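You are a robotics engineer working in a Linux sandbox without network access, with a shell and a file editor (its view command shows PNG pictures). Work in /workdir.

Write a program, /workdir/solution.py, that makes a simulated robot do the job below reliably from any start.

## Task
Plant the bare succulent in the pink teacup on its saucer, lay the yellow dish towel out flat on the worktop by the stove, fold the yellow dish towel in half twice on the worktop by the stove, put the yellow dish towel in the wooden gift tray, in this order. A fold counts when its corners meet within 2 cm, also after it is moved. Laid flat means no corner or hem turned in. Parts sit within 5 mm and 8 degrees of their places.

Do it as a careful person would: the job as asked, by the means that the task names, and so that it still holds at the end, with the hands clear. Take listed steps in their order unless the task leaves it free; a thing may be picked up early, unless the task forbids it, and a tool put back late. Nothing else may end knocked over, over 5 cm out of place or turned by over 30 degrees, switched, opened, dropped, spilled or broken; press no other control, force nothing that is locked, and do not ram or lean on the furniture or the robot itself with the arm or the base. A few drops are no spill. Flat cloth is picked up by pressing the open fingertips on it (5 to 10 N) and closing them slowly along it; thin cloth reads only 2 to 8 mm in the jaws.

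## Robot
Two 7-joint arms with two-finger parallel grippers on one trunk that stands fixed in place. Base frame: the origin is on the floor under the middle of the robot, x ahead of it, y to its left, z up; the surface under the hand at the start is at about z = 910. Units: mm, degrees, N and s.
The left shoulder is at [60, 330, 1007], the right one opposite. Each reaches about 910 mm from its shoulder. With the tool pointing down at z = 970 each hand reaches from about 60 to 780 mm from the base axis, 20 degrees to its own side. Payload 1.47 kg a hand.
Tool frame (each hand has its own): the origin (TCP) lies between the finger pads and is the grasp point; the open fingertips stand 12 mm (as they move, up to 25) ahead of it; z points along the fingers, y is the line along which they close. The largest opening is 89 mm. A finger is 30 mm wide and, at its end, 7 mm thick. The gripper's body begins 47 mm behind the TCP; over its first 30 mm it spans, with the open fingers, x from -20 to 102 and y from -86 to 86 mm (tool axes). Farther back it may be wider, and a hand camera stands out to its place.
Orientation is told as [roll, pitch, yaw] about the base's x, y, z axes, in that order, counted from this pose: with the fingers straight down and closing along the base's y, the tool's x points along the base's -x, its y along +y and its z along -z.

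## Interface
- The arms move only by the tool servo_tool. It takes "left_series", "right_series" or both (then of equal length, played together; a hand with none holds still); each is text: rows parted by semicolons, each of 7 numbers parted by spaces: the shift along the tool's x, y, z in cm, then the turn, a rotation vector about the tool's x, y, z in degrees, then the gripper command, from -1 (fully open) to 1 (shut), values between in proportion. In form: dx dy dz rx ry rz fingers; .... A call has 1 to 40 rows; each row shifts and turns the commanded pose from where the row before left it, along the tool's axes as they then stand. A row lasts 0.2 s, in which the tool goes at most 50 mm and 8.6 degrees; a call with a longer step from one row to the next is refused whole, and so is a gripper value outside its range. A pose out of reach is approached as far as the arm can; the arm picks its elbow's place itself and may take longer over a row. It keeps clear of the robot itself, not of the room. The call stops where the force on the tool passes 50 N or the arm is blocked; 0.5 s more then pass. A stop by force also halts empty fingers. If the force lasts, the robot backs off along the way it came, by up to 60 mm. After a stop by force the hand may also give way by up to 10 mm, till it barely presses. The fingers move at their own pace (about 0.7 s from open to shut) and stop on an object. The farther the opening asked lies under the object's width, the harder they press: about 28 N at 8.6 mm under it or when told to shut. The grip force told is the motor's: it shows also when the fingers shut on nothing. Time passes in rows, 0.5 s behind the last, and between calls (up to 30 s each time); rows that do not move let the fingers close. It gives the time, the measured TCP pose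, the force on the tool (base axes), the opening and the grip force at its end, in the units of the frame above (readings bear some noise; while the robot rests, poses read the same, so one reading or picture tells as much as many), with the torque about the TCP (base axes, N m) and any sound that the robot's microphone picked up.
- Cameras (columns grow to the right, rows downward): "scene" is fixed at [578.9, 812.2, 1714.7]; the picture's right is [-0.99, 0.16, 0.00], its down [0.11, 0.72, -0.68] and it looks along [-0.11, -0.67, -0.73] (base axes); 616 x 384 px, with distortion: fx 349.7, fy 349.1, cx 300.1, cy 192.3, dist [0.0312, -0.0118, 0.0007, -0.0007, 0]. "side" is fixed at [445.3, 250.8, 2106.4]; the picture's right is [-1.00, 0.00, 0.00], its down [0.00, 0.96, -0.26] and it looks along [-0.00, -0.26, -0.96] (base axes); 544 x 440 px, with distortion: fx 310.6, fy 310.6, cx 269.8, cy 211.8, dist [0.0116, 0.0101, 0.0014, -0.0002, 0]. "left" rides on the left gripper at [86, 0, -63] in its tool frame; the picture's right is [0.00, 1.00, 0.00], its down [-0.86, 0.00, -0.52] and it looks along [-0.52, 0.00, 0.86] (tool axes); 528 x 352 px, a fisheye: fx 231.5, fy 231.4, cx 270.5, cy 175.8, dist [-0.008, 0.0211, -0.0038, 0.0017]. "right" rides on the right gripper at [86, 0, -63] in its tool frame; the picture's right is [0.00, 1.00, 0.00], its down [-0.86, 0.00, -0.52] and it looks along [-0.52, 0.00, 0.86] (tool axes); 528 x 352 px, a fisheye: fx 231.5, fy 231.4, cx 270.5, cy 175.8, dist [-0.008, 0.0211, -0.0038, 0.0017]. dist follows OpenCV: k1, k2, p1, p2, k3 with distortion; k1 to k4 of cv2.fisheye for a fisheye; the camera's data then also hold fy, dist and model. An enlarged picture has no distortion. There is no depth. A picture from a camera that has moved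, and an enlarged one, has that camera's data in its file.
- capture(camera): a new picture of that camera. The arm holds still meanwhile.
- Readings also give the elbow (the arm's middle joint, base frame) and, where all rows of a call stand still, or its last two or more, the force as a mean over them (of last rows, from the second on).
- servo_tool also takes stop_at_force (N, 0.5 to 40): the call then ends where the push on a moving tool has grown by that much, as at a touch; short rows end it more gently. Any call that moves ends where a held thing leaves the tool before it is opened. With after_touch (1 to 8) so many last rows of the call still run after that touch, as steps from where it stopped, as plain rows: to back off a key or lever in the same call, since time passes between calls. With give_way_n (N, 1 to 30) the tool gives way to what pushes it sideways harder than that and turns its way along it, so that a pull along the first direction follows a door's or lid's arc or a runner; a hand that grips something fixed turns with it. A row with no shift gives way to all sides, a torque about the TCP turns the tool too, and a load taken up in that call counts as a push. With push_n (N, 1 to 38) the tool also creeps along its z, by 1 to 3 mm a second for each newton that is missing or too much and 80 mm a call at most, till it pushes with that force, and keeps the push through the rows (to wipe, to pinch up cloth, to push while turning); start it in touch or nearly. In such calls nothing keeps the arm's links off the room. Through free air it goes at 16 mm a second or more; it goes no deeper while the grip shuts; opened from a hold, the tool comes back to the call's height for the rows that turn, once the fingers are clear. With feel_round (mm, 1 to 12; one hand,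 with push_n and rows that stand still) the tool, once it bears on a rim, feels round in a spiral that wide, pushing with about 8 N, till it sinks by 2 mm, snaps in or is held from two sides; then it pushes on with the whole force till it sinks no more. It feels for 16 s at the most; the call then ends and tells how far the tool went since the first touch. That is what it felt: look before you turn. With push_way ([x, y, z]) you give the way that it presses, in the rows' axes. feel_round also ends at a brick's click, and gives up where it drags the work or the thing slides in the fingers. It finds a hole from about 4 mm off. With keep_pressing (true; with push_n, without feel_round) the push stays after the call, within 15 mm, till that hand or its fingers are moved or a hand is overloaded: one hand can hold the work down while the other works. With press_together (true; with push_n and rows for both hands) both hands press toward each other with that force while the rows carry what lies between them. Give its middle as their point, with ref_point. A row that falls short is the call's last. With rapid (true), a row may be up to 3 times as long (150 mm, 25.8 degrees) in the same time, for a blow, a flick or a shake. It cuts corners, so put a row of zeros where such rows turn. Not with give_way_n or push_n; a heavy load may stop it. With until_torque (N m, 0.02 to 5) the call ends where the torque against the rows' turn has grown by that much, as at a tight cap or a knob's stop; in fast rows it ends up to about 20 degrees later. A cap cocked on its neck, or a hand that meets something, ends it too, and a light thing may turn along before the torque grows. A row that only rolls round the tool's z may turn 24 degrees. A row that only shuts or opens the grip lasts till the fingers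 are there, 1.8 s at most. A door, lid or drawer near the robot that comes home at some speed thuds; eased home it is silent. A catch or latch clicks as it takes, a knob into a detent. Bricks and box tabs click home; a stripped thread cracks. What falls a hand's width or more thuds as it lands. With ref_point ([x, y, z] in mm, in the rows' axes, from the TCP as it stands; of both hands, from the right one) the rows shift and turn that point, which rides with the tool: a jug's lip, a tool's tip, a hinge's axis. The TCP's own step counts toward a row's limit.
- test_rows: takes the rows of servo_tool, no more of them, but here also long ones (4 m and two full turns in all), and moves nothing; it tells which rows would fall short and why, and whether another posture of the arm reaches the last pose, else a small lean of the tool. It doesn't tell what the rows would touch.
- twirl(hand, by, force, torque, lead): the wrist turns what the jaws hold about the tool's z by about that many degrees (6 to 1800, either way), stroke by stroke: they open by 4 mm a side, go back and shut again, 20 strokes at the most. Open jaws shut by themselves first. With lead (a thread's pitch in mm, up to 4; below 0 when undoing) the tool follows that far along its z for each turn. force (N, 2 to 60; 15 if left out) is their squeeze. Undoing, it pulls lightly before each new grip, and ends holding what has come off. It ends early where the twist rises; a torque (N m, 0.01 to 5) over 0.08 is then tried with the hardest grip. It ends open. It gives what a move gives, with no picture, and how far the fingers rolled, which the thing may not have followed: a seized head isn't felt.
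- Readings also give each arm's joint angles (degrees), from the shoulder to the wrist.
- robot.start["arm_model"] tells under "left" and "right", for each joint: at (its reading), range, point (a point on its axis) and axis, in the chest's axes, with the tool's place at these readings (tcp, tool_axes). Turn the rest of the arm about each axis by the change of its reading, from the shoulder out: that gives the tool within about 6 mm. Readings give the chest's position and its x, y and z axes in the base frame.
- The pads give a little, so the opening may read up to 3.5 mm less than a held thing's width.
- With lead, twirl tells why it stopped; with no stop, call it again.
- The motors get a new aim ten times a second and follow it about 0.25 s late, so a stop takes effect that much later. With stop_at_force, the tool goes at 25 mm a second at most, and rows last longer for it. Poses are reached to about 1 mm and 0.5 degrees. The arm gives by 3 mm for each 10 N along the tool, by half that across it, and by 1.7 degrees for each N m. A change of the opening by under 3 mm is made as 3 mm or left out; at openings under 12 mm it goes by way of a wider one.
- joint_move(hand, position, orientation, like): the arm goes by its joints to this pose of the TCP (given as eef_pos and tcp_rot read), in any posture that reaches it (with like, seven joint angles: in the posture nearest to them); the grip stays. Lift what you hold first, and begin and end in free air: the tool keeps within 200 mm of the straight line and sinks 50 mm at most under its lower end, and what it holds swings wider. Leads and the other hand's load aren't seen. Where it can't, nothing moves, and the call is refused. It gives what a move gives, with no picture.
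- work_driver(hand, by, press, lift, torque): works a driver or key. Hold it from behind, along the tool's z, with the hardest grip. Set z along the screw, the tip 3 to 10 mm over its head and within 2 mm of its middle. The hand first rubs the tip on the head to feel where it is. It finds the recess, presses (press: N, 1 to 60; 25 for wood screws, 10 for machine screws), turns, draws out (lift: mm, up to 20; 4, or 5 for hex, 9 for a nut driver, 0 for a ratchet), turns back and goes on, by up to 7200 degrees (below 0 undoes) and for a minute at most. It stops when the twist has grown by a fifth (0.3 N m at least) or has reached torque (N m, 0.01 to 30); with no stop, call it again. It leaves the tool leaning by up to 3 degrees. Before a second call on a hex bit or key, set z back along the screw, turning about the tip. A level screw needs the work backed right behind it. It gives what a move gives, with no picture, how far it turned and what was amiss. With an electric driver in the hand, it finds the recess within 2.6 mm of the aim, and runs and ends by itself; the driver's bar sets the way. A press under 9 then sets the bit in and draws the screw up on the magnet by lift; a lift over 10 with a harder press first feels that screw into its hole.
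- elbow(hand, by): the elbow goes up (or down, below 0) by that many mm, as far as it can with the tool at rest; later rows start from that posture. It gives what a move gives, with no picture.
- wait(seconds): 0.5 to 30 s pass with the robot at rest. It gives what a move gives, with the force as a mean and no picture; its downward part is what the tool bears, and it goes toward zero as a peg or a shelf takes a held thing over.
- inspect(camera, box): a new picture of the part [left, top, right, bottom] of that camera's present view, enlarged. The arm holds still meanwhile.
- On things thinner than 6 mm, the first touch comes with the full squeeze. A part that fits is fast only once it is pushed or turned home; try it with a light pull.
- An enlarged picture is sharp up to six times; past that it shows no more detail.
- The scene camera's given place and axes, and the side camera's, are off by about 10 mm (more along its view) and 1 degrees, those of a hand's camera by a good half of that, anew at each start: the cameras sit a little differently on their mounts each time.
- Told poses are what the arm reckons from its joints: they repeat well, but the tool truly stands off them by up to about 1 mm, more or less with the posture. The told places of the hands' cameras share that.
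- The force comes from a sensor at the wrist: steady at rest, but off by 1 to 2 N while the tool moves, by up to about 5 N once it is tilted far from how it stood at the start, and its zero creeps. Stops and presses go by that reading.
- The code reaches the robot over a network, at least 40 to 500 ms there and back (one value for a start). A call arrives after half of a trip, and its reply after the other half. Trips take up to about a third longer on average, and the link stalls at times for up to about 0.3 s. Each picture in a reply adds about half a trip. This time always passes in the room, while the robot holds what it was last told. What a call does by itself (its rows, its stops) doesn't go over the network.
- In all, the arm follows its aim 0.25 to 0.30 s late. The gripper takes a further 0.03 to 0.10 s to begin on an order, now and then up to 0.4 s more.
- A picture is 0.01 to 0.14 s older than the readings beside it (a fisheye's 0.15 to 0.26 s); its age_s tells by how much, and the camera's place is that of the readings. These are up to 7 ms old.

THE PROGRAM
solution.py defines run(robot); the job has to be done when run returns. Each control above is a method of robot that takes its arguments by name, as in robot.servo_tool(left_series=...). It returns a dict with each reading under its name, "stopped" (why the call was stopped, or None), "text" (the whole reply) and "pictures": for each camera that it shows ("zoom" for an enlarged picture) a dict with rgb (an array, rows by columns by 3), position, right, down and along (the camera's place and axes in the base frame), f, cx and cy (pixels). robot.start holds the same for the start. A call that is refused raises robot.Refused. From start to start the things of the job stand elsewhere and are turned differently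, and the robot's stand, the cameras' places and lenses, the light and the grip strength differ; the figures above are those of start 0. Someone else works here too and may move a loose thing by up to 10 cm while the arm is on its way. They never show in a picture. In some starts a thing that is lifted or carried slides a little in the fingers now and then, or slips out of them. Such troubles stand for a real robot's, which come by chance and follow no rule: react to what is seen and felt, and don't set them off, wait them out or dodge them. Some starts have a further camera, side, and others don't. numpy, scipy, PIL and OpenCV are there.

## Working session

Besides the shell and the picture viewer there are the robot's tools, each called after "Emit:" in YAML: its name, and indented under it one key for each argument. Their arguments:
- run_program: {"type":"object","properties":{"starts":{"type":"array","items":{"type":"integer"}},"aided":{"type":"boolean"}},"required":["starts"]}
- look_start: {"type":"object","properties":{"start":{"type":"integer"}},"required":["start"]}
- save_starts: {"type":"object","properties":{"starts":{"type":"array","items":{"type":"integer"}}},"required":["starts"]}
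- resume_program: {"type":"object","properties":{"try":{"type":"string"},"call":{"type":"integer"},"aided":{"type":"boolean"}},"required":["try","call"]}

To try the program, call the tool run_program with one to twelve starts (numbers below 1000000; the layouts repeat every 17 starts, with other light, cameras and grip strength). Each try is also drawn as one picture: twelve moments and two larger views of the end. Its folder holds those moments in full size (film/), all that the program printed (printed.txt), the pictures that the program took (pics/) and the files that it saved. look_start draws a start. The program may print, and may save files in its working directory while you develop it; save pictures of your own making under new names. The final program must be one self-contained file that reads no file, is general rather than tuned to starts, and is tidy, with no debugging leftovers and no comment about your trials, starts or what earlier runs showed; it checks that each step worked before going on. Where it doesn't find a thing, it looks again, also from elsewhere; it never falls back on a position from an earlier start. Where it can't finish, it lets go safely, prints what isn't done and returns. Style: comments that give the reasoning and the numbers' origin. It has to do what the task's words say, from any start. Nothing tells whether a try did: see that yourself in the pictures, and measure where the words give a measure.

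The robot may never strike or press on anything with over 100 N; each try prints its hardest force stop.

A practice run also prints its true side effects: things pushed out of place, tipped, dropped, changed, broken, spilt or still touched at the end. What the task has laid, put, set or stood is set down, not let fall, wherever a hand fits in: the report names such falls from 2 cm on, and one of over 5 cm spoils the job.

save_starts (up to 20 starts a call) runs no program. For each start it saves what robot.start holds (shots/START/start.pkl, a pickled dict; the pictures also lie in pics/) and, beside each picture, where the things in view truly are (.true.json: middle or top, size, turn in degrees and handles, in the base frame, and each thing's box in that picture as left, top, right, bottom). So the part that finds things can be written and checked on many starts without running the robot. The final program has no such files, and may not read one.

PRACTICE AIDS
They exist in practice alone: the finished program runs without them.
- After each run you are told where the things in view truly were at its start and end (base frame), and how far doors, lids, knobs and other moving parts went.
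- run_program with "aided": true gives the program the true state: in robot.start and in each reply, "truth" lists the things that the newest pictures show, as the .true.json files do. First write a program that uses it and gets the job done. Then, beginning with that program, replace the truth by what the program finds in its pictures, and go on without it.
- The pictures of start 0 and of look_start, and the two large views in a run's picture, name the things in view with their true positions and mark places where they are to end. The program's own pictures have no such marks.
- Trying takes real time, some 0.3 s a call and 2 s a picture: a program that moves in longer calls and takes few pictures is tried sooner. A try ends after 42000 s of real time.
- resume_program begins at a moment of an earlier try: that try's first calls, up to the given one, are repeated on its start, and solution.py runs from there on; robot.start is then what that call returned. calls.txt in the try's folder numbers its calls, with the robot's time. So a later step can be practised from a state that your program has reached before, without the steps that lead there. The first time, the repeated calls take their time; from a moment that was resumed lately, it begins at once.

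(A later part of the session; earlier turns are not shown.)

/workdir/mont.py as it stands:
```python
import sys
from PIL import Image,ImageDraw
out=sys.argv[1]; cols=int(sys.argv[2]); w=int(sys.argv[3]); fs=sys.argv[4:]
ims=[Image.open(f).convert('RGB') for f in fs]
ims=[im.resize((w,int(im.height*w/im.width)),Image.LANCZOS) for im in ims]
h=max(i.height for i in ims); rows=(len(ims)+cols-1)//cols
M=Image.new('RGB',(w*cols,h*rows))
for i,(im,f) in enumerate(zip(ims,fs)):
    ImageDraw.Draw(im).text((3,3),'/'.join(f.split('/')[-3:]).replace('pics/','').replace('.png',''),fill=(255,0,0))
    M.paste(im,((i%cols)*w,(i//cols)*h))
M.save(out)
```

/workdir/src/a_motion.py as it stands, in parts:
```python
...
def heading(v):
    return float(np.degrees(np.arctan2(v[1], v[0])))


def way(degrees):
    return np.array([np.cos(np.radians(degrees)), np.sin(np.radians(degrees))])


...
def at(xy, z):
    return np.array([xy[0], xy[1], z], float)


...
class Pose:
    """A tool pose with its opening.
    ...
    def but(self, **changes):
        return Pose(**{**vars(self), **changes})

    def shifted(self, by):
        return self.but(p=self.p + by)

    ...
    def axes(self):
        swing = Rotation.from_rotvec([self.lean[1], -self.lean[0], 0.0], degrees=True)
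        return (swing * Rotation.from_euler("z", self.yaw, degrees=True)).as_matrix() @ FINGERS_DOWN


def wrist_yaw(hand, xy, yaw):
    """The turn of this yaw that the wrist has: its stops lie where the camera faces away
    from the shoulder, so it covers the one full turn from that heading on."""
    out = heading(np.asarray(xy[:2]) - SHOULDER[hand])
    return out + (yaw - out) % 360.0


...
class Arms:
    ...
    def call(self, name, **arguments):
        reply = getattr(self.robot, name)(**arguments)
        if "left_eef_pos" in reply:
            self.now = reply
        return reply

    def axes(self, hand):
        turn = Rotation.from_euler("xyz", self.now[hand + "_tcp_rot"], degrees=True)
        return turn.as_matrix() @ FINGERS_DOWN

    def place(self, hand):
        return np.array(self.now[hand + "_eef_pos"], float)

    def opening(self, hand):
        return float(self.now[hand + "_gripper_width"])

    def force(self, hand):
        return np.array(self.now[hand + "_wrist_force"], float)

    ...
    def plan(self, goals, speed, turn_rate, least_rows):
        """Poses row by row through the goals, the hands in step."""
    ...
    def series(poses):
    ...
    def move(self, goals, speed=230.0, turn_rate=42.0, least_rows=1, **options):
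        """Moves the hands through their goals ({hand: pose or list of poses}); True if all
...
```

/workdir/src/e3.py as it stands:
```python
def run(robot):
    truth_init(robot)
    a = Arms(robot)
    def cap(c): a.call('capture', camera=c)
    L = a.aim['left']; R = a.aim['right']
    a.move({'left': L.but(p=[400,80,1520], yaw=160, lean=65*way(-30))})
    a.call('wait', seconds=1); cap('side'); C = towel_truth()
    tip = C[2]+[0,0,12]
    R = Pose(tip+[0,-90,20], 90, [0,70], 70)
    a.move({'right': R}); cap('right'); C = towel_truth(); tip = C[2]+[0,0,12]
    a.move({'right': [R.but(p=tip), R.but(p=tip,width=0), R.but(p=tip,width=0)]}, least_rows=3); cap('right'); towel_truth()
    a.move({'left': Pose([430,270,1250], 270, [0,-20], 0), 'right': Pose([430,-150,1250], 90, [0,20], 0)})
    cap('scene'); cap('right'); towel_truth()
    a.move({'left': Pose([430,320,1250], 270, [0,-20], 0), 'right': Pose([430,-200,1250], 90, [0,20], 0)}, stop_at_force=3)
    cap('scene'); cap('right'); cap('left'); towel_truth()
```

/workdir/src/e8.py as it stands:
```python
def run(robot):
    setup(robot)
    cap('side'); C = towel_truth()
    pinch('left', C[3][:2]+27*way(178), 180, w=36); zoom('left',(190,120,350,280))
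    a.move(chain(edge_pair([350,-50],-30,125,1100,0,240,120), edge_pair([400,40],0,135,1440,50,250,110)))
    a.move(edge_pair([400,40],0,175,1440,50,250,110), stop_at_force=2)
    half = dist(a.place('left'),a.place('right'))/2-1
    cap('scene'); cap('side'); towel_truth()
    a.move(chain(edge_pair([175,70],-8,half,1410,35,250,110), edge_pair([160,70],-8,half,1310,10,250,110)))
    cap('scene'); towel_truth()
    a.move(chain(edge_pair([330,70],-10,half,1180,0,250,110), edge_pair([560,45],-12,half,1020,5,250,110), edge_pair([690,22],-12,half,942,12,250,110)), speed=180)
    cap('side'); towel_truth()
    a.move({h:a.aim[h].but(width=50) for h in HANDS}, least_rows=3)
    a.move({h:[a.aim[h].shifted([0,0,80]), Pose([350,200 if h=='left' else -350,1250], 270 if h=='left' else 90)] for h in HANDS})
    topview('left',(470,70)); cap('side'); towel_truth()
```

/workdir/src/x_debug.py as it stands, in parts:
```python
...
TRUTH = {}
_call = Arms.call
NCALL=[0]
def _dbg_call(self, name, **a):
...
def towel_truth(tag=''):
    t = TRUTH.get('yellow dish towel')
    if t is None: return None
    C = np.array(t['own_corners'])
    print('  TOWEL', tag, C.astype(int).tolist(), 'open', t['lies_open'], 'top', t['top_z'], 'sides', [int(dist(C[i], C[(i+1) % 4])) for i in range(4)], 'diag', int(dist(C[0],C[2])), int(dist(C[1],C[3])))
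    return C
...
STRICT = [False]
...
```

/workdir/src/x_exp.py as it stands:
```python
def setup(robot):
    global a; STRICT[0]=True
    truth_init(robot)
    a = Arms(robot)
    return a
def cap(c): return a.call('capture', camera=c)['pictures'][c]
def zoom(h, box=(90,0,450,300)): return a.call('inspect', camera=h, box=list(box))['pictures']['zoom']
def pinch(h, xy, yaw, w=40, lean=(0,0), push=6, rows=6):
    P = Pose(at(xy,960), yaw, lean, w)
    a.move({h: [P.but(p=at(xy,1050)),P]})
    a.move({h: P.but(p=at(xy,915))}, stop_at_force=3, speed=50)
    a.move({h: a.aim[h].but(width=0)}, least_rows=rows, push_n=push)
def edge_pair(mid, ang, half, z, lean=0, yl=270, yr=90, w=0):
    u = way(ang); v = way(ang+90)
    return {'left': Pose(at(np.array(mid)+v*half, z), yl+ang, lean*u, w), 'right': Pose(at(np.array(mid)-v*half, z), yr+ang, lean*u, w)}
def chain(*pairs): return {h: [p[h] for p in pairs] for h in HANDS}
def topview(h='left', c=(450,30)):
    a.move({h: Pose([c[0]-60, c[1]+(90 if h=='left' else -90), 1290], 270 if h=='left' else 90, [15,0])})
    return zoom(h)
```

View /workdir/v/m.png

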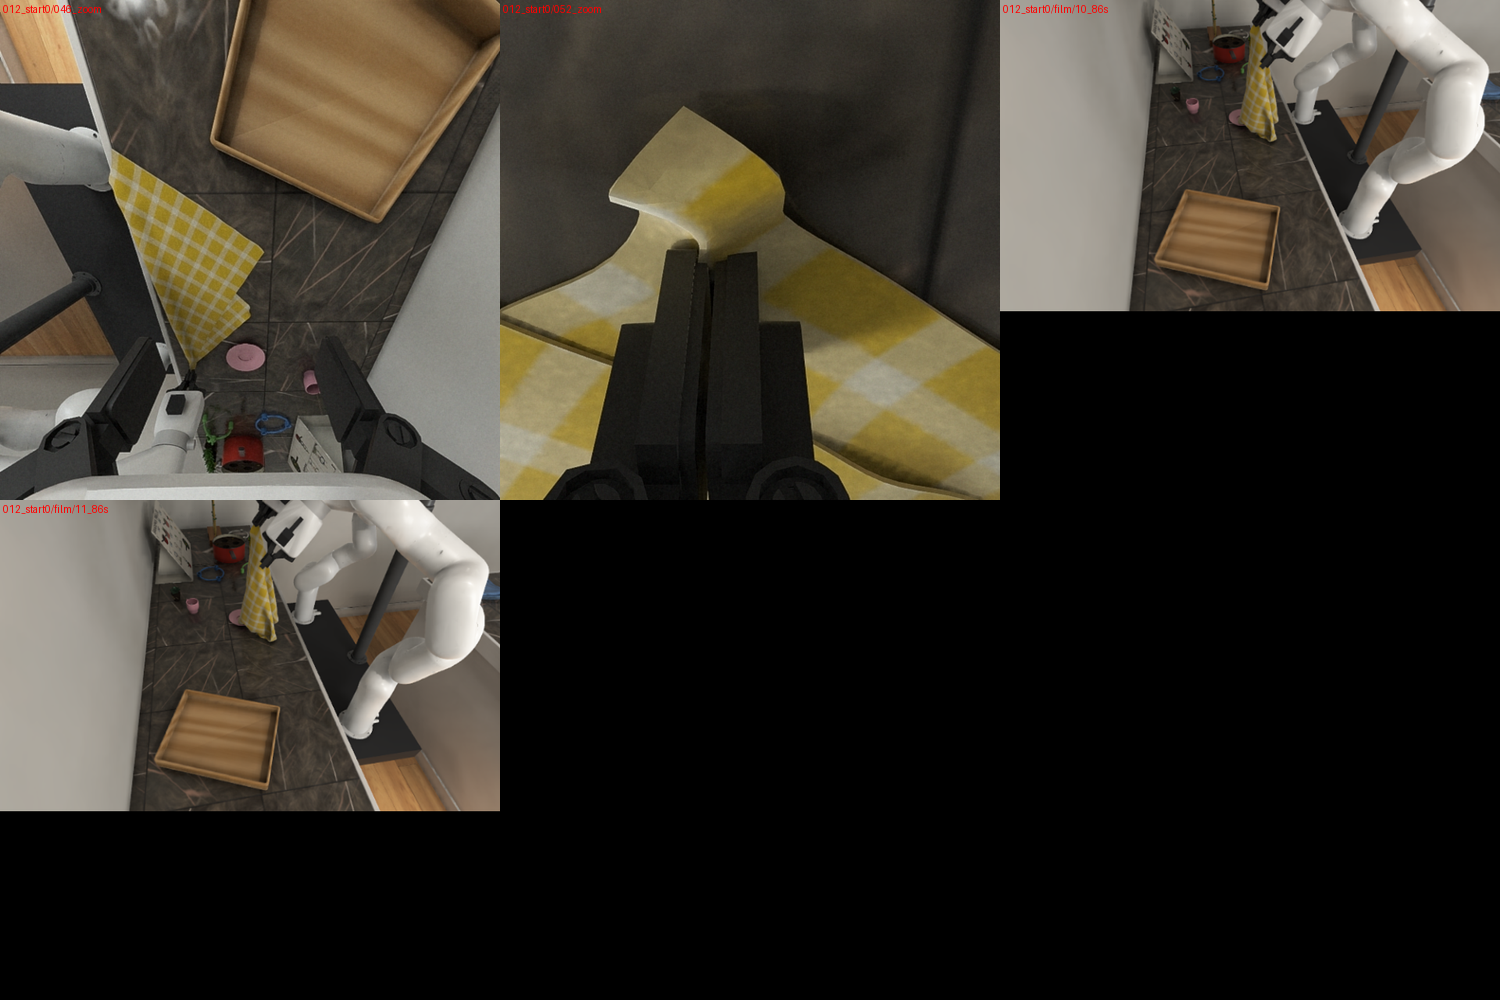

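```bash
cd /workdir; python3 - <<'E'
s=open('src/e8.py').read()
i=s.index("    cap('side'); C"); j=s.index("    a.move(edge_pair([400,40],0,175")
s=s[:i]+"""    R = a.aim['right']
    a.move({'right': [R.but(width=60), Pose([300,-150,1100],120,[0,0],60)]}, least_rows=3)
    cap('side'); C = towel_truth()
    pinch('right', C[1][:2]+28*way(185), 185, w=50); zoom('right',(190,120,350,280))
    a.move(chain(edge_pair([350,220],35,125,1100,0,235,135), edge_pair([400,40],0,135,1440,50,240,120)))
"""+s[j:].replace("250,110","235,125")
open('src/e8.py','w').write(s)
E
cat src/a_motion.py src/x_debug.py src/x_exp.py src/e8.py > solution.py; sed -n 26,28p runs/008_start0/calls.txt
```

```text
26 67.1 s capture
27 70.0 s servo_tool
28 70.1 s capture
```

Emit:
resume_program:
  try: "008_start0"
  call: 27
  aided: true

```text
start 0: the program ran to its end; ended at 109 s after 19 calls; force stops 0; side effects: none; picture: runs/013_start0/film.png
truly, at the start (base frame, mm): small pink saucer middle [423.0, -155.0, 919.0], turned -49.0 degrees; pink teacup middle [636.0, -259.0, 936.0], turned -49.0 degrees; bare succulent middle [704.0, -349.0, 945.0], turned -71.0 degrees; yellow dish towel middle [620.0, 68.0, 939.0], its own corners [[582.0, 206.0, 922.0], [647.0, 153.0, 911.0], [676.0, -35.0, 911.0], [571.0, 126.0, 948.0]], 17% lying open; worktop by the stove top [510.0, 0.0, 910.0], turned -90.0 degrees; tray top [572.0, 393.0, 917.0], turned -112.0 degrees; green trellis dome middle [308.0, -550.0, 948.0], turned -90.0 degrees; sweet pea seedling middle [257.0, -670.0, 951.0], turned -90.0 degrees; old red saucepan middle [402.0, -675.0, 962.0], turned -90.0 degrees; sweet pea seedling middle [257.0, -742.0, 951.0], turned -90.0 degrees; beaded cane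 middle [462.0, -895.0, 1060.0], turned -90.0 degrees; sweet pea seedling middle [257.0, -814.0, 951.0], turned -90.0 degrees; blue trellis hoop middle [526.0, -550.0, 918.0], turned -90.0 degrees; beaded cane middle [462.0, -945.0, 1060.0], turned -90.0 degrees; yellow ball finial middle [252.0, -882.0, 929.0], turned -90.0 degrees; beaded cane middle [462.0, -995.0, 1060.0], turned -90.0 degrees
truly, at the end (base frame, mm): small pink saucer middle [423.0, -155.0, 919.0], turned -49.0 degrees; pink teacup middle [636.0, -259.0, 936.0], turned -49.0 degrees; bare succulent middle [704.0, -349.0, 945.0], turned -71.0 degrees; yellow dish towel middle [463.0, 195.0, 917.0], its own corners [[747.0, 149.0, 911.0], [501.0, 157.0, 911.0], [193.0, 146.0, 921.0], [434.0, 207.0, 911.0]], 41% lying open; worktop by the stove top [510.0, 0.0, 910.0], turned -90.0 degrees; tray top [572.0, 393.0, 917.0], turned -112.0 degrees; green trellis dome middle [308.0, -550.0, 948.0], turned -90.0 degrees; blue trellis hoop middle [526.0, -550.0, 918.0], turned -90.0 degrees
#1 t72.7 rt11  r:[ 300.1 -150.  1100.1] y120 l[ 0. -0.] F[ 0.2 -0.2 -0.3] w60.5 g0 j7 63 el1224  
  TOWEL  [[261, 360, 940], [475, 171, 914], [218, -185, 928], [422, 16, 911]] open 0.58 top 978.0 sides [286, 439, 286, 380] diag 546 163
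#3 t75.5 rt13  r:[447.5 169.3 961. ] y185 l[-0.  0.] F[-0.2  0.1  0.2] w48.8 g0 j7 27 el1186  
#4 t77.7 rt10  r:[446.9 168.8 934.7] y185 l[0. 0.] F[-0.2  0.1  1.3] w49.1 g0 j7 27 el1185 stopped in row 4 (right hand): the force on the tool changed by as much as was asked; the  
#5 t84.7 rt34  r:[447.4 169.2 935.6] y185 l[0. 0.] F[0.4 0.6 5.5] w0.0 g7 j7 27 el1185  
#7 t89.1 rt25  l:[ 400.2  175.2 1441.2] y240 l[50.  0.] F[-0.2  0.1 -0.6] w2.3 g24 j7 97 el1294 r:[ 402.4  -93.5 1438.1] y120 l[50. -0.] F[ 0.3 -0.5 -0.4] w0.0 g8 j7 74 el1268  
#8 t91.4 rt12  l:[ 400.6  215.  1438.5] y235 l[50. -0.] F[ 0.3 -0.1 -0.5] w2.3 g24 j7 89 el1285 r:[ 400.2 -135.2 1439.1] y125 l[50.  0.] F[ 0.  -0.5 -0.2] w0.0 g7 j7 65 el1268  
  TOWEL  [[420, 226, 1433], [447, 212, 1147], [355, 137, 920], [473, 209, 1052]] open 0.09 top 1441.0 sides [287, 256, 191, 385] diag 524 98
#11 t95.8 rt22  l:[ 184.4  241.6 1310.1] y227 l[10. -1.] F[ 0.1 -0.1 -0.5] w2.3 g23 j7 94 el1256 r:[ 136.2 -102.3 1309.6] y117 l[10. -1.] F[-0.1 -0.1  0. ] w0.0 g7 j7 124 el1288  
  TOWEL  [[197, 251, 1293], [163, 160, 1028], [88, 201, 808], [214, 157, 939]] open 0.09 top 1319.0 sides [282, 236, 187, 366] diag 499 102
#13 t101.4 rt31  l:[725.9 191.7 942.8] y223 l[12. -3.] F[-0.2  0.1  0.2] w2.3 g24 j7 40 el1206 r:[ 653.1 -148.9  944.7] y113 l[12. -3.] F[ 0.2 -0.6  0.1] w0.0 g8 j7 86 el1257  
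  TOWEL  [[740, 200, 926], [501, 157, 911], [193, 146, 922], [434, 207, 911]] open 0.4 top 956.0 sides [243, 308, 248, 306] diag 549 83
#15 t104.3 rt11  l:[725.8 191.6 942.8] y223 l[12. -3.] F[0.  0.1 0.2] w50.4 g0 j7 40 el1206 r:[ 653.9 -149.1  943.3] y113 l[12. -3.] F[-0.1 -0.3 -0.1] w50.1 g0 j7 86 el1256  
#16 t107.5 rt4  l:[ 349.6  200.1 1249.2] y270 l[0. 0.] F[-0.1  0.2  0.2] w88.8 g0 j7 127 el1294 r:[ 348.9 -351.4 1249.3] y90 l[0. 0.] F[-0.3 -0.3 -0.3] w88.8 g0 j7 95 el1292  
#17 t108.8 rt2  l:[ 410.5  160.  1290.2] y270 l[15. -0.] F[-0.3  0.1  0.1] w88.8 g0 j7 126 el1301  
  TOWEL  [[747, 149, 911], [501, 157, 911], [193, 146, 921], [434, 207, 911]] open 0.41 top 936.0 sides [246, 308, 248, 318] diag 554 83
```

```bash
cd /workdir; python3 mont.py v/m.png 2 520 $(ls runs/013_start0/pics/*zoom.png | head -1) runs/013_start0/pics/$(ls runs/013_start0/pics | grep side.png | head -1); cat runs/013_start0/calls.txt | sed -n 28,36p
```

```text
28 72.7 s servo_tool
29 72.8 s capture
30 75.5 s servo_tool
31 77.7 s servo_tool
32 84.7 s servo_tool
33 84.9 s inspect
34 89.1 s servo_tool
35 91.4 s servo_tool
36 91.5 s capture
```

View /workdir/v/m.png

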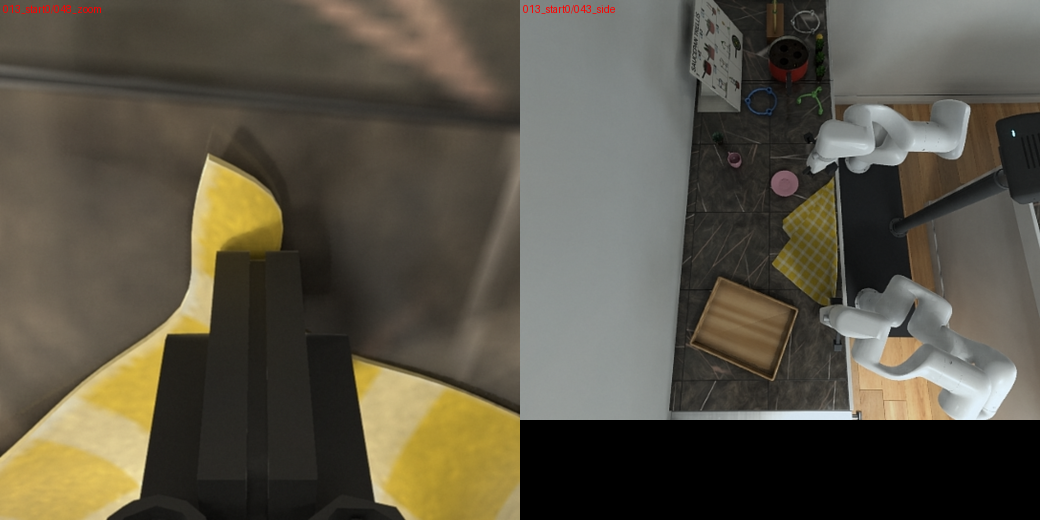

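```bash
cd /workdir; cat > src/e9.py <<'E'
def run(robot):
    setup(robot); STRICT[0]=False
    h='right'
    for inset,w,stages in ((28,50,(35,20,8,0)),(35,40,(25,12,0))):
        cap('side'); C = towel_truth()
        xy = C[1][:2]+inset*way(185)
        P = Pose(at(xy,955), 185, (0,0), w)
        a.move({h: [P.but(p=at(xy,990)),P]})
        a.move({h: P.but(p=at(xy,915))}, stop_at_force=3, speed=50); zoom(h,(190,140,350,300))
        for ww in stages:
            a.move({h: a.aim[h].but(width=ww)}, least_rows=3, push_n=7); zoom(h,(190,140,350,300))
        a.move({h: a.aim[h].shifted([0,0,30])}); zoom(h,(190,140,350,300))
        a.move({h: a.aim[h].shifted([5,0,-22])})
        a.move({h: [a.aim[h].but(width=40), a.aim[h].shifted([0,0,50]).but(width=40)]}, least_rows=2)
    zoom(h,(190,140,350,300))
E
cat src/a_motion.py src/x_debug.py src/x_exp.py src/e9.py > solution.py
```

```text
(no output)
```

Emit:
resume_program:
  try: "013_start0"
  call: 28
  aided: true

```text
start 0: the program ran to its end; ended at 105 s after 31 calls; force stops 0; side effects: gift towel is still touched; picture: runs/014_start0/film.png
truly, at the start (base frame, mm): small pink saucer middle [423.0, -155.0, 919.0], turned -49.0 degrees; pink teacup middle [636.0, -259.0, 936.0], turned -49.0 degrees; bare succulent middle [704.0, -349.0, 945.0], turned -71.0 degrees; yellow dish towel middle [620.0, 68.0, 939.0], its own corners [[582.0, 206.0, 922.0], [647.0, 153.0, 911.0], [676.0, -35.0, 911.0], [571.0, 126.0, 948.0]], 17% lying open; worktop by the stove top [510.0, 0.0, 910.0], turned -90.0 degrees; tray top [572.0, 393.0, 917.0], turned -112.0 degrees; green trellis dome middle [308.0, -550.0, 948.0], turned -90.0 degrees; sweet pea seedling middle [257.0, -670.0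, 951.0], turned -90.0 degrees; old red saucepan middle [402.0, -675.0, 962.0], turned -90.0 degrees; sweet pea seedling middle [257.0, -742.0, 951.0], turned -90.0 degrees; beaded cane middle [462.0, -895.0, 1060.0], turned -90.0 degrees; sweet pea seedling middle [257.0, -814.0, 951.0], turned -90.0 degrees; blue trellis hoop middle [526.0, -550.0, 918.0], turned -90.0 degrees; beaded cane middle [462.0, -945.0, 1060.0], turned -90.0 degrees; yellow ball finial middle [252.0, -882.0, 929.0], turned -90.0 degrees; beaded cane middle [462.0, -995.0, 1060.0], turned -90.0 degrees
truly, at the end (base frame, mm): small pink saucer middle [423.0, -155.0, 919.0], turned -49.0 degrees; pink teacup middle [636.0, -259.0, 936.0], turned -49.0 degrees; bare succulent middle [704.0, -349.0, 945.0], turned -71.0 degrees; yellow dish towel middle [312.0, 98.0, 916.0], its own corners [[261.0, 360.0, 940.0], [490.0, 201.0, 915.0], [264.0, -182.0, 919.0], [426.0, 19.0, 911.0]], 56% lying open; worktop by the stove top [510.0, 0.0, 910.0], turned -90.0 degrees; tray top [572.0, 393.0, 917.0], turned -112.0 degrees; wooden gift tray middle [572.0, 393.0, 930.0], turned -112.0 degrees
  TOWEL  [[261, 360, 940], [475, 171, 914], [218, -185, 928], [422, 16, 911]] open 0.58 top 978.0 sides [286, 439, 286, 380] diag 546 163
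#2 t75.5 rt21  r:[447.  168.9 955.5] y185 l[-0.  0.] F[ 0.  -0.5 -0.2] w50.1 g0 j7 27 el1188  
#3 t77.4 rt13  r:[447.3 169.1 934.5] y185 l[-0.  0.] F[-0.1  0.   1.2] w50.1 g0 j7 27 el1184 stopped in row 4 (right hand): the force on the tool changed by as much as was asked; the  
#5 t79.7 rt15  r:[448. 169. 936.] y185 l[-0.  0.] F[-0.4 -0.7  7.5] w34.5 g2 j7 27 el1183  
#7 t81.7 rt14  r:[447.7 169.6 936.6] y185 l[-0.  0.] F[-1.3 -0.1  7.1] w20.0 g1 j7 27 el1183  
#9 t83.4 rt12  r:[447.4 169.1 936.5] y185 l[0. 0.] F[-0.7  0.6  5.9] w7.5 g2 j7 26 el1184  
#11 t85.5 rt19  r:[447.9 169.  935.6] y185 l[-0.  0.] F[-0.2 -1.1  7.3] w0.0 g23 j7 26 el1184  
#13 t86.6 rt9  r:[446.9 169.  960.1] y185 l[-0.  0.] F[ 0.   0.5 -0.3] w0.0 g22 j7 27 el1187  
#15 t88.5 rt15  r:[451.4 168.9 940. ] y185 l[-0.  0.] F[-0.1  0.  -0.1] w0.0 g23 j7 26 el1181  
#16 t90.3 rt14  r:[451.8 168.8 988.9] y185 l[-0.  0.] F[ 0.5  0.2 -0.7] w40.0 g0 j7 28 el1187  
  TOWEL  [[261, 360, 940], [484, 186, 915], [241, -185, 924], [424, 17, 911]] open 0.56 top 978.0 sides [283, 443, 272, 380] diag 545 179
#18 t91.8 rt9  r:[449.2 182.6 955. ] y185 l[ 0. -0.] F[ 0.1 -0.5 -0.3] w40.0 g0 j7 28 el1174  
#19 t93.6 rt16  r:[448.1 183.8 935.8] y185 l[-0. -0.] F[-0.7 -0.5  1.8] w40.0 g0 j7 28 el1170 stopped in row 4 (right hand): the force on the tool changed by as much as was asked; the  
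#21 t95.9 rt15  r:[450.1 183.5 936.6] y185 l[0. 0.] F[-0.2 -1.   6.2] w25.2 g1 j7 28 el1170  
#23 t98.0 rt17  r:[449.8 183.6 936.6] y185 l[0. 0.] F[0.3 0.1 6.8] w11.6 g1 j7 28 el1170  
#25 t100.3 rt19  r:[449.9 183.6 935.8] y185 l[0. 0.] F[-0.8 -1.5  7.5] w0.0 g23 j7 27 el1170  
#27 t101.5 rt8  r:[449.2 183.8 960.9] y185 l[-0.  0.] F[ 0.1 -0.6  0.3] w0.0 g22 j7 28 el1173  
#29 t102.6 rt7  r:[454.  183.5 939.3] y185 l[-0.  0.] F[ 0.2 -0.7 -0.5] w0.0 g23 j7 27 el1167  
#30 t104.6 rt14  r:[454.4 182.9 989.2] y185 l[-0. -0.] F[-0.3 -0.1  0. ] w40.0 g0 j7 29 el1172
```

```bash
cd /workdir; python3 mont.py v/m.png 6 300 $(ls runs/014_start0/pics/*zoom.png)
```

```text
(no output)
```

View /workdir/v/m.png

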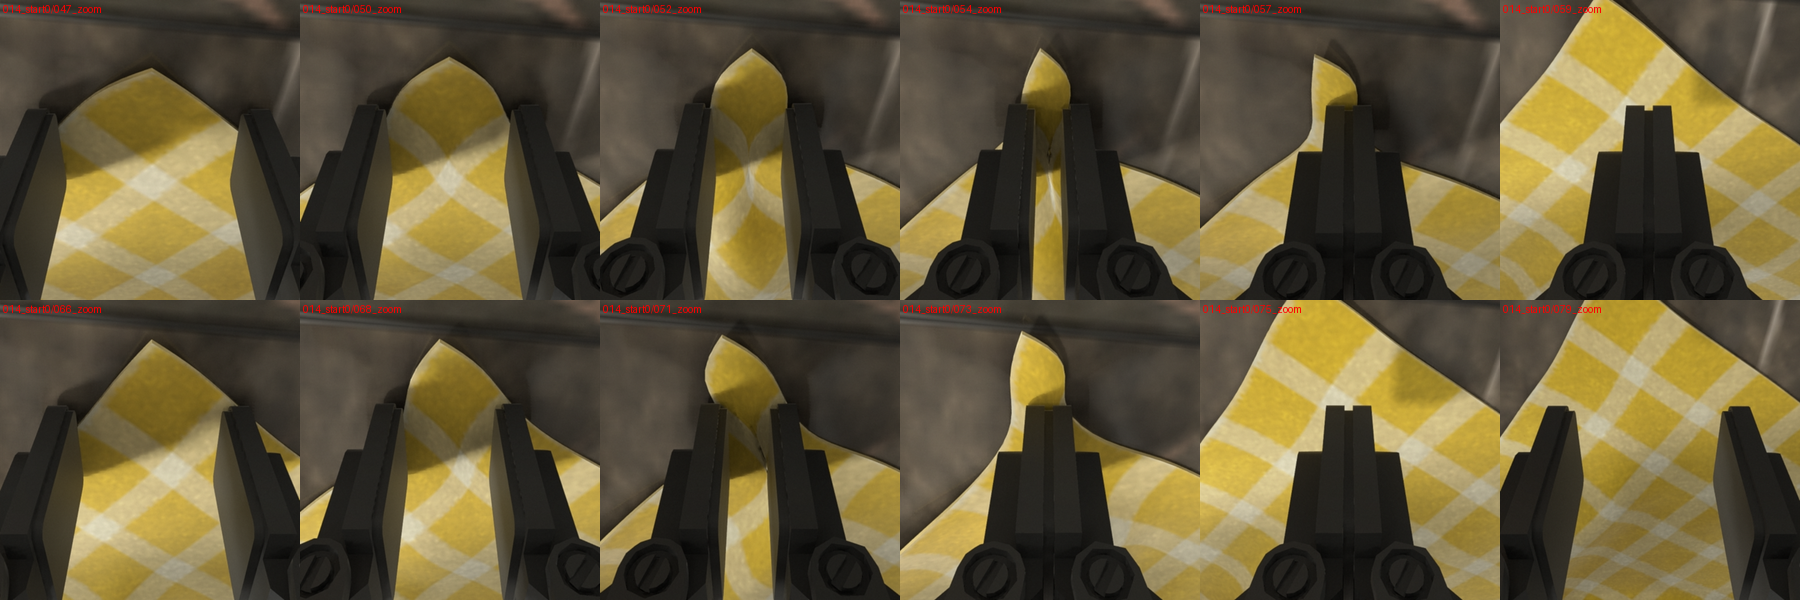

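```bash
cd /workdir; sed -i 's/^    if name == .servo_tool.:/    if name == "servo_tool" and VERB[0]:/; s/^NCALL=\[0\]/NCALL=[0]; VERB=[True]/' src/x_debug.py; cat > src/e9.py <<'E'
def run(robot):
    setup(robot); STRICT[0]=False; VERB[0]=False
    h='right'
    for d,w,e in ((28,50,15),(28,60,15),(25,70,15),(15,50,15),(10,40,15),(25,40,15),(40,60,25)):
        cap('side'); C = np.array(TRUTH['yellow dish towel']['own_corners'])
        yaw = heading(C[0]-C[1])
        xy = C[1][:2]+e*way(yaw)+d*way(yaw+90)
        P = Pose(at(xy,944), yaw, (0,0), w)
        a.move({h: [P.but(p=at(xy,975)),P]})
        a.move({h: P.but(p=at(xy,915))}, stop_at_force=3, speed=50); zoom(h,(190,140,350,300))
        t=a.now['clock']
        a.move({h: a.aim[h].but(width=0)}, least_rows=6, push_n=7); zoom(h,(190,140,350,300)); w1=a.opening(h); t=a.now['clock']-t
        a.move({h: a.aim[h].shifted([0,0,40])}); zoom(h,(190,140,350,300))
        print(d,w,e,'corner',C[1],'w',w1,a.opening(h),'g',a.now[h+'_grip_force'],'t %.1f'%t,'corner-tcp',a.axes(h).T@(np.array(TRUTH['yellow dish towel']['own_corners'][1])-a.place(h)))
        a.move({h: [a.aim[h].shifted([0,0,-32]), a.aim[h].shifted([0,0,-32]).but(width=40), a.aim[h].shifted([0,0,10]).but(width=40)]}, least_rows=2)
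E
cat src/a_motion.py src/x_debug.py src/x_exp.py src/e9.py > solution.py
```

```text
(no output)
```

Emit:
resume_program:
  try: "013_start0"
  call: 28
  aided: true

```text
start 0: the program ran to its end; ended at 159 s after 63 calls; force stops 0; side effects: gift towel is still touched; picture: runs/015_start0/film.png
truly, at the start (base frame, mm): small pink saucer middle [423.0, -155.0, 919.0], turned -49.0 degrees; pink teacup middle [636.0, -259.0, 936.0], turned -49.0 degrees; bare succulent middle [704.0, -349.0, 945.0], turned -71.0 degrees; yellow dish towel middle [620.0, 68.0, 939.0], its own corners [[582.0, 206.0, 922.0], [647.0, 153.0, 911.0], [676.0, -35.0, 911.0], [571.0, 126.0, 948.0]], 17% lying open; worktop by the stove top [510.0, 0.0, 910.0], turned -90.0 degrees; tray top [572.0, 393.0, 917.0], turned -112.0 degrees; green trellis dome middle [308.0, -550.0, 948.0], turned -90.0 degrees; sweet pea seedling middle [257.0, -670.0, 951.0], turned -90.0 degrees; old red saucepan middle [402.0, -675.0, 962.0], turned -90.0 degrees; sweet pea seedling middle [257.0, -742.0, 951.0], turned -90.0 degrees; beaded cane middle [462.0, -895.0, 1060.0], turned -90.0 degrees; sweet pea seedling middle [257.0, -814.0, 951.0], turned -90.0 degrees; blue trellis hoop middle [526.0, -550.0, 918.0], turned -90.0 degrees; beaded cane middle [462.0, -945.0, 1060.0], turned -90.0 degrees; yellow ball finial middle [252.0, -882.0, 929.0], turned -90.0 degrees; beaded cane middle [462.0, -995.0, 1060.0], turned -90.0 degrees
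truly, at the end (base frame, mm): small pink saucer middle [423.0, -155.0, 919.0], turned -49.0 degrees; pink teacup middle [636.0, -259.0, 936.0], turned -49.0 degrees; bare succulent middle [704.0, -349.0, 945.0], turned -71.0 degrees; yellow dish towel middle [376.0, 149.0, 918.0], its own corners [[261.0, 360.0, 940.0], [464.0, 221.0, 911.0], [438.0, -103.0, 915.0], [463.0, 55.0, 911.0]], 53% lying open; worktop by the stove top [510.0, 0.0, 910.0], turned -90.0 degrees; tray top [572.0, 393.0, 917.0], turned -112.0 degrees; wooden gift tray middle [572.0, 393.0, 930.0], turned -112.0 degrees
28 50 15 corner [475. 171. 914.] w 2.9 2.9 g 11.6 t 8.5 corner-tcp [15.6 -9.2 41.7]
28 60 15 corner [489. 193. 913.] w 4.8 3.2 g 3.6 t 8.5 corner-tcp [10.3 -9.5 38.3]
25 70 15 corner [499. 218. 913.] w 2.3 2.3 g 27.7 t 3.5 corner-tcp [12.7 -0.9 24.8]
15 50 15 corner [488. 203. 911.] w 6.4 6.4 g 23.3 t 3.5 corner-tcp [ 3.4 -1.  24.1]
10 40 15 corner [482. 209. 911.] w 8.8 8.1 g 20.6 t 3.3 corner-tcp [ 8.4 -2.3 25.1]
25 40 15 corner [471. 221. 911.] w 2.0 2.0 g 23.1 t 3.4 corner-tcp [14.5 -9.8 59.5]
40 60 25 corner [465. 222. 911.] w 3.2 3.2 g 3.4 t 8.1 corner-tcp [ 28.2 -25.8  58.7]
```

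```bash
cd /workdir; python3 mont.py v/m.png 9 200 $(ls runs/015_start0/pics/*zoom.png)
```

```text
(no output)
```

View /workdir/v/m.png

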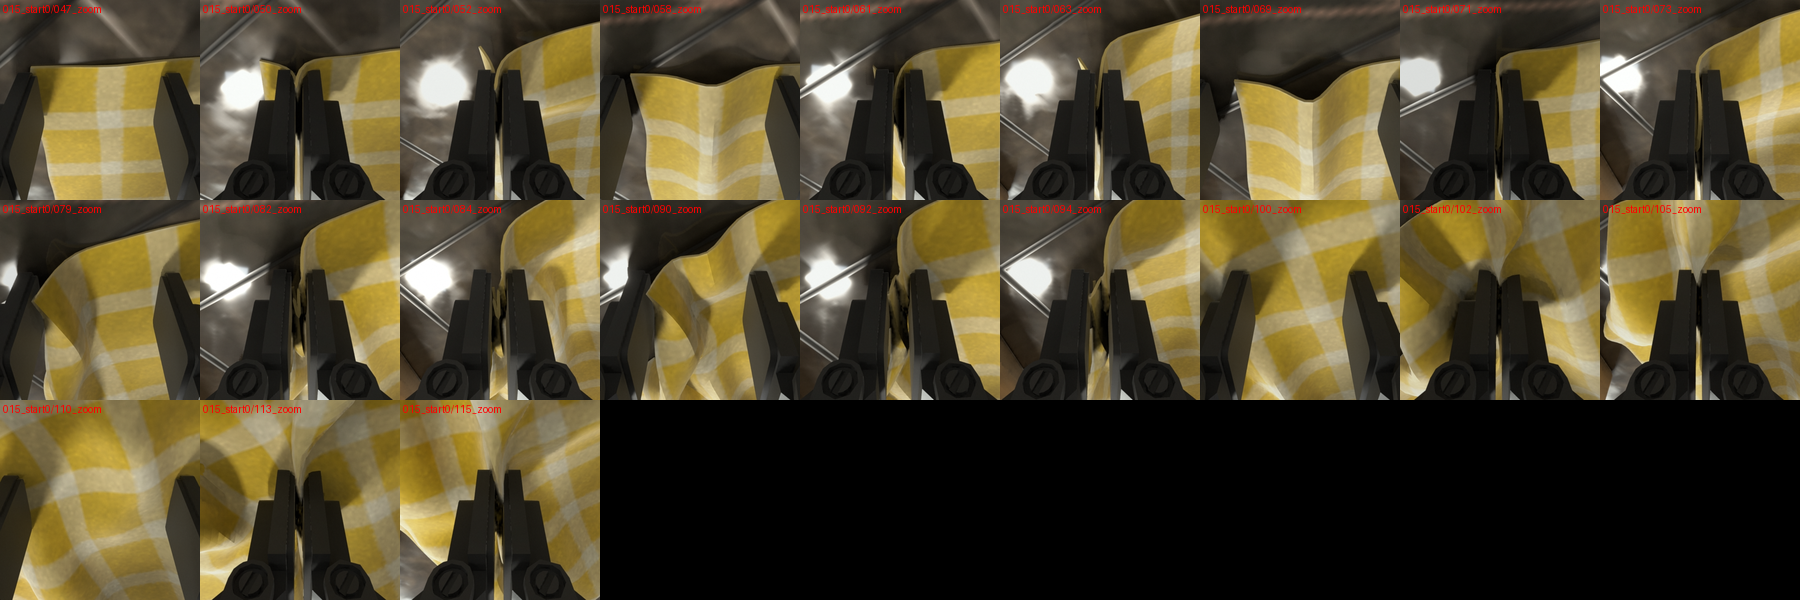

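```bash
cd /workdir; cat > src/e10.py <<'E'
def run(robot):
    setup(robot); STRICT[0]=False; VERB[0]=False
    shots=[]
    def shot(h):
        p=cap(h); shots.append((h,p,a.axes(h),a.place(h)))
    def P(h,p,yaw,lean=(0,0)): return Pose(p,wrist_yaw(h,p,yaw),lean)
    for L,R in (
        (P('left',[400,330,1270],270),P('right',[400,-330,1270],90)),
        (P('left',[480,230,1240],180,[10,0]),P('right',[480,-280,1240],180,[10,0])),
        (P('left',[380,330,1130],90),P('right',[430,-250,1250],270)),
        (P('left',[400,330,1270],270),P('right',[400,-120,1130],135)),
        (P('left',[420,130,1120],225),P('right',[400,-400,1270],90)),
        ):
        print(a.move({'left':[L,L],'right':[R,R]})); shot('left'); shot('right')
    pickle.dump((shots,TRUTH),open('survey_%d.pkl'%int(robot.start['left_eef_pos'][0]*10),'wb'))
    if abs(robot.start['left_eef_pos'][0]-366.0)>0.05: return
    h='left'
    a.move({h:Pose([330,130,960],270)})
    for w in (89,75,60,50,40,30,20,12,0):
        a.move({h:Pose([330,130,942],270,width=w)},least_rows=2)
        a.move({h:Pose([330,130,915],270,width=w)},stop_at_force=3,speed=40)
        z=a.place(h)[2]; f=a.force(h)[2]
        a.move({h:a.aim[h].shifted([0,0,-2.5])})
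        print('w',a.opening(h),'z',z,f,' deeper',a.place(h)[2],a.force(h)[2])
        a.move({h:a.aim[h].shifted([0,0,10])})
    a.move({'left':Pose([400,200,1050],270,width=0),'right':Pose([400,-200,1050],90,width=0)})
    def test(tag,**g):
        tr=a.plan({h:v if isinstance(v,list) else [v] for h,v in g.items()},230,42,1)
        r=robot.test_rows(**{h+'_series':a.series(p[:41]) for h,p in tr.items()}); print(tag,len(tr['left'])-1,r['text'][:230].replace('\n',' '))
    for x in (230,450,650):
        test('close %d'%x,left=Pose([x,40,940],270,width=0),right=Pose([x,-40,940],90,width=0))
    for y in (-150,0,150):
        for ln in (0,25):
            test('side Lfar y%d lean%d'%(y,ln),left=[Pose([450,y+200,1000],270,width=0),Pose([450,y,940],270,[0,-ln],0)],right=[Pose([230,y-200,1000],90,width=0),Pose([230,y,940],90,[0,ln],0)])
E
cat src/a_motion.py src/x_debug.py src/x_exp.py src/e10.py > solution.py
```

```text
(no output)
```

Emit:
run_program:
  starts: [14,1,9]
  aided: true

```text
start 14: the program ran to its end; ended at 77 s after 62 calls; force stops 0; side effects: none; picture: runs/016_start14/film.png
truly, at the start (base frame, mm): small pink saucer middle [530.0, -300.0, 919.0], turned -102.0 degrees; pink teacup middle [710.0, -205.0, 936.0], turned 29.0 degrees; bare succulent middle [694.0, -392.0, 945.0], turned -165.0 degrees; yellow dish towel middle [658.0, 31.0, 936.0], its own corners [[548.0, 137.0, 911.0], [660.0, 102.0, 911.0], [727.0, -74.0, 911.0], [605.0, 76.0, 954.0]], 19% lying open; worktop by the stove top [510.0, 0.0, 910.0], turned -90.0 degrees; tray top [566.0, 410.0, 917.0], turned -92.0 degrees; green trellis dome middle [308.0, -550.0, 948.0], turned -90.0 degrees; sweet pea seedling middle [257.0, -670.0,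 951.0], turned -90.0 degrees; sweet pea seedling middle [257.0, -742.0, 951.0], turned -90.0 degrees; old red saucepan middle [402.0, -675.0, 962.0], turned -90.0 degrees; sweet pea seedling middle [257.0, -814.0, 951.0], turned -90.0 degrees
truly, at the end (base frame, mm): small pink saucer middle [530.0, -300.0, 919.0], turned -102.0 degrees; pink teacup middle [710.0, -205.0, 936.0], turned 29.0 degrees; bare succulent middle [694.0, -392.0, 945.0], turned -165.0 degrees; yellow dish towel middle [658.0, 31.0, 936.0], its own corners [[548.0, 137.0, 911.0], [660.0, 102.0, 911.0], [727.0, -74.0, 911.0], [605.0, 76.0, 954.0]], 19% lying open; worktop by the stove top [510.0, 0.0, 910.0], turned -90.0 degrees; tray top [566.0, 410.0, 917.0], turned -92.0 degrees; wooden gift tray middle [566.0, 410.0, 930.0], turned -92.0 degrees; green trellis dome middle [308.0, -550.0, 948.0], turned -90.0 degrees; blue trellis hoop middle [526.0, -550.0, 918.0], turned -90.0 degrees
True
True
True
True
True
w 88.9 z 921.8 0.9  deeper 921.7 4.4
w 75.9 z 926.7 0.9  deeper 926.4 4.7
w 60.3 z 930.7 0.9  deeper 930.6 6.0
w 49.9 z 932.5 0.8  deeper 932.3 3.6
w 39.5 z 933.6 1.1  deeper 933.5 5.9
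w 29.6 z 934.3 0.8  deeper 934.2 4.2
w 19.5 z 934.8 0.7  deeper 934.8 5.1
w 12.0 z 934.6 0.8  deeper 934.6 4.4
w 0.0 z 933.7 0.8  deeper 933.7 4.3
close 230 6 every row is in reach
close 450 5 every row is in reach
close 650 7 every row is in reach
side Lfar y-150 lean0 11 every row is in reach
side Lfar y-150 lean25 11 every row is in reach
side Lfar y0 lean0 9 every row is in reach
side Lfar y0 lean25 9 every row is in reach
side Lfar y150 lean0 11 every row is in reach
side Lfar y150 lean25 11 every row is in reach

start 1: the program ran to its end; ended at 23 s after 15 calls; force stops 0; side effects: none; picture: runs/016_start1/film.png
truly, at the start (base frame, mm): small pink saucer middle [522.0, -450.0, 919.0], turned 119.0 degrees; pink teacup middle [690.0, -453.0, 936.0], turned -128.0 degrees; bare succulent middle [730.0, -616.0, 945.0], turned 131.0 degrees; yellow dish towel middle [606.0, -141.0, 936.0], its own corners [[568.0, 1.0, 926.0], [646.0, -67.0, 914.0], [600.0, -250.0, 912.0], [579.0, -76.0, 953.0]], 19% lying open; worktop by the stove top [510.0, -200.0, 910.0], turned -90.0 degrees; tray top [636.0, 195.0, 917.0], turned -94.0 degrees; green trellis dome middle [308.0, -750.0, 948.0], turned -90.0 degrees; sweet pea seedling middle [257.0, -870.0, 951.0], turned -90.0 degrees; sweet pea seedling middle [257.0, -942.0, 951.0], turned -90.0 degrees; old red saucepan middle [402.0, -875.0, 962.0], turned -90.0 degrees; sweet pea seedling middle [257.0, -1014.0, 951.0], turned -90.0 degrees; blue trellis hoop middle [526.0, -750.0, 918.0], turned -90.0 degrees
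truly, at the end (base frame, mm): small pink saucer middle [522.0, -450.0, 919.0], turned 119.0 degrees; pink teacup middle [690.0, -453.0, 936.0], turned -128.0 degrees; bare succulent middle [730.0, -616.0, 945.0], turned 131.0 degrees; yellow dish towel middle [606.0, -141.0, 936.0], its own corners [[568.0, 1.0, 926.0], [646.0, -67.0, 914.0], [600.0, -250.0, 912.0], [579.0, -76.0, 953.0]], 19% lying open; worktop by the stove top [510.0, -200.0, 910.0], turned -90.0 degrees; tray top [636.0, 195.0, 917.0], turned -94.0 degrees; wooden gift tray middle [636.0, 195.0, 930.0], turned -94.0 degrees
truly, parts that move: cooker oven dial turns from 0 (shut) to 260 (open) degrees: 0 at the start, 0 to 0 on the way, 0 at the end
True
True
True
True
True

start 9: the program ran to its end; ended at 22 s after 15 calls; force stops 0; side effects: none; picture: runs/016_start9/film.png
truly, at the start (base frame, mm): small pink saucer middle [497.0, -260.0, 919.0], turned -95.0 degrees; pink teacup middle [699.0, -249.0, 936.0], turned -146.0 degrees; bare succulent middle [692.0, -499.0, 945.0], turned 149.0 degrees; yellow dish towel middle [605.0, -54.0, 935.0], its own corners [[531.0, 64.0, 937.0], [625.0, 32.0, 911.0], [653.0, -172.0, 911.0], [575.0, 33.0, 944.0]], 22% lying open; worktop by the stove top [510.0, -50.0, 910.0], turned -90.0 degrees; tray top [499.0, 310.0, 917.0], turned -84.0 degrees; green trellis dome middle [308.0, -600.0, 948.0], turned -90.0 degrees; sweet pea seedling middle [257.0, -720.0, 951.0], turned -90.0 degrees; sweet pea seedling middle [257.0, -792.0, 951.0], turned -90.0 degrees; old red saucepan middle [402.0, -725.0, 962.0], turned -90.0 degrees; sweet pea seedling middle [257.0, -864.0, 951.0], turned -90.0 degrees; beaded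 cane middle [462.0, -945.0, 1060.0], turned -90.0 degrees; blue trellis hoop middle [526.0, -600.0, 918.0], turned -90.0 degrees; yellow ball finial middle [252.0, -932.0, 929.0], turned -90.0 degrees; beaded cane middle [462.0, -995.0, 1060.0], turned -90.0 degrees
truly, at the end (base frame, mm): small pink saucer middle [497.0, -260.0, 919.0], turned -95.0 degrees; pink teacup middle [699.0, -249.0, 936.0], turned -146.0 degrees; bare succulent middle [692.0, -499.0, 945.0], turned 149.0 degrees; yellow dish towel middle [605.0, -54.0, 935.0], its own corners [[531.0, 64.0, 937.0], [625.0, 32.0, 911.0], [653.0, -172.0, 911.0], [575.0, 33.0, 944.0]], 22% lying open; worktop by the stove top [510.0, -50.0, 910.0], turned -90.0 degrees; tray top [499.0, 310.0, 917.0], turned -84.0 degrees; wooden gift tray middle [499.0, 310.0, 930.0], turned -84.0 degrees; green trellis dome middle [308.0, -600.0, 948.0], turned -90.0 degrees; blue trellis hoop middle [526.0, -600.0, 918.0], turned -90.0 degrees
True
True
True
True
True
```

```bash
cd /workdir; ls runs | tail -3; ls -la --time-style=full-iso runs/01[678]*/printed.txt; ls *.pkl runs/*/*.pkl
```

```text
016_start1
016_start14
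016_start9
-rw-r--r-- 1 agent agent  25 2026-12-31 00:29:28.087692169 +0000 runs/016_start1/printed.txt
-rw-r--r-- 1 agent agent 734 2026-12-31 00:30:38.722635067 +0000 runs/016_start14/printed.txt
-rw-r--r-- 1 agent agent  25 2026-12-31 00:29:18.939994353 +0000 runs/016_start9/printed.txt
runs/016_start1/survey_3200.pkl
runs/016_start14/survey_3660.pkl
runs/016_start9/survey_3122.pklls: cannot access '*.pkl': No such file or directory
```

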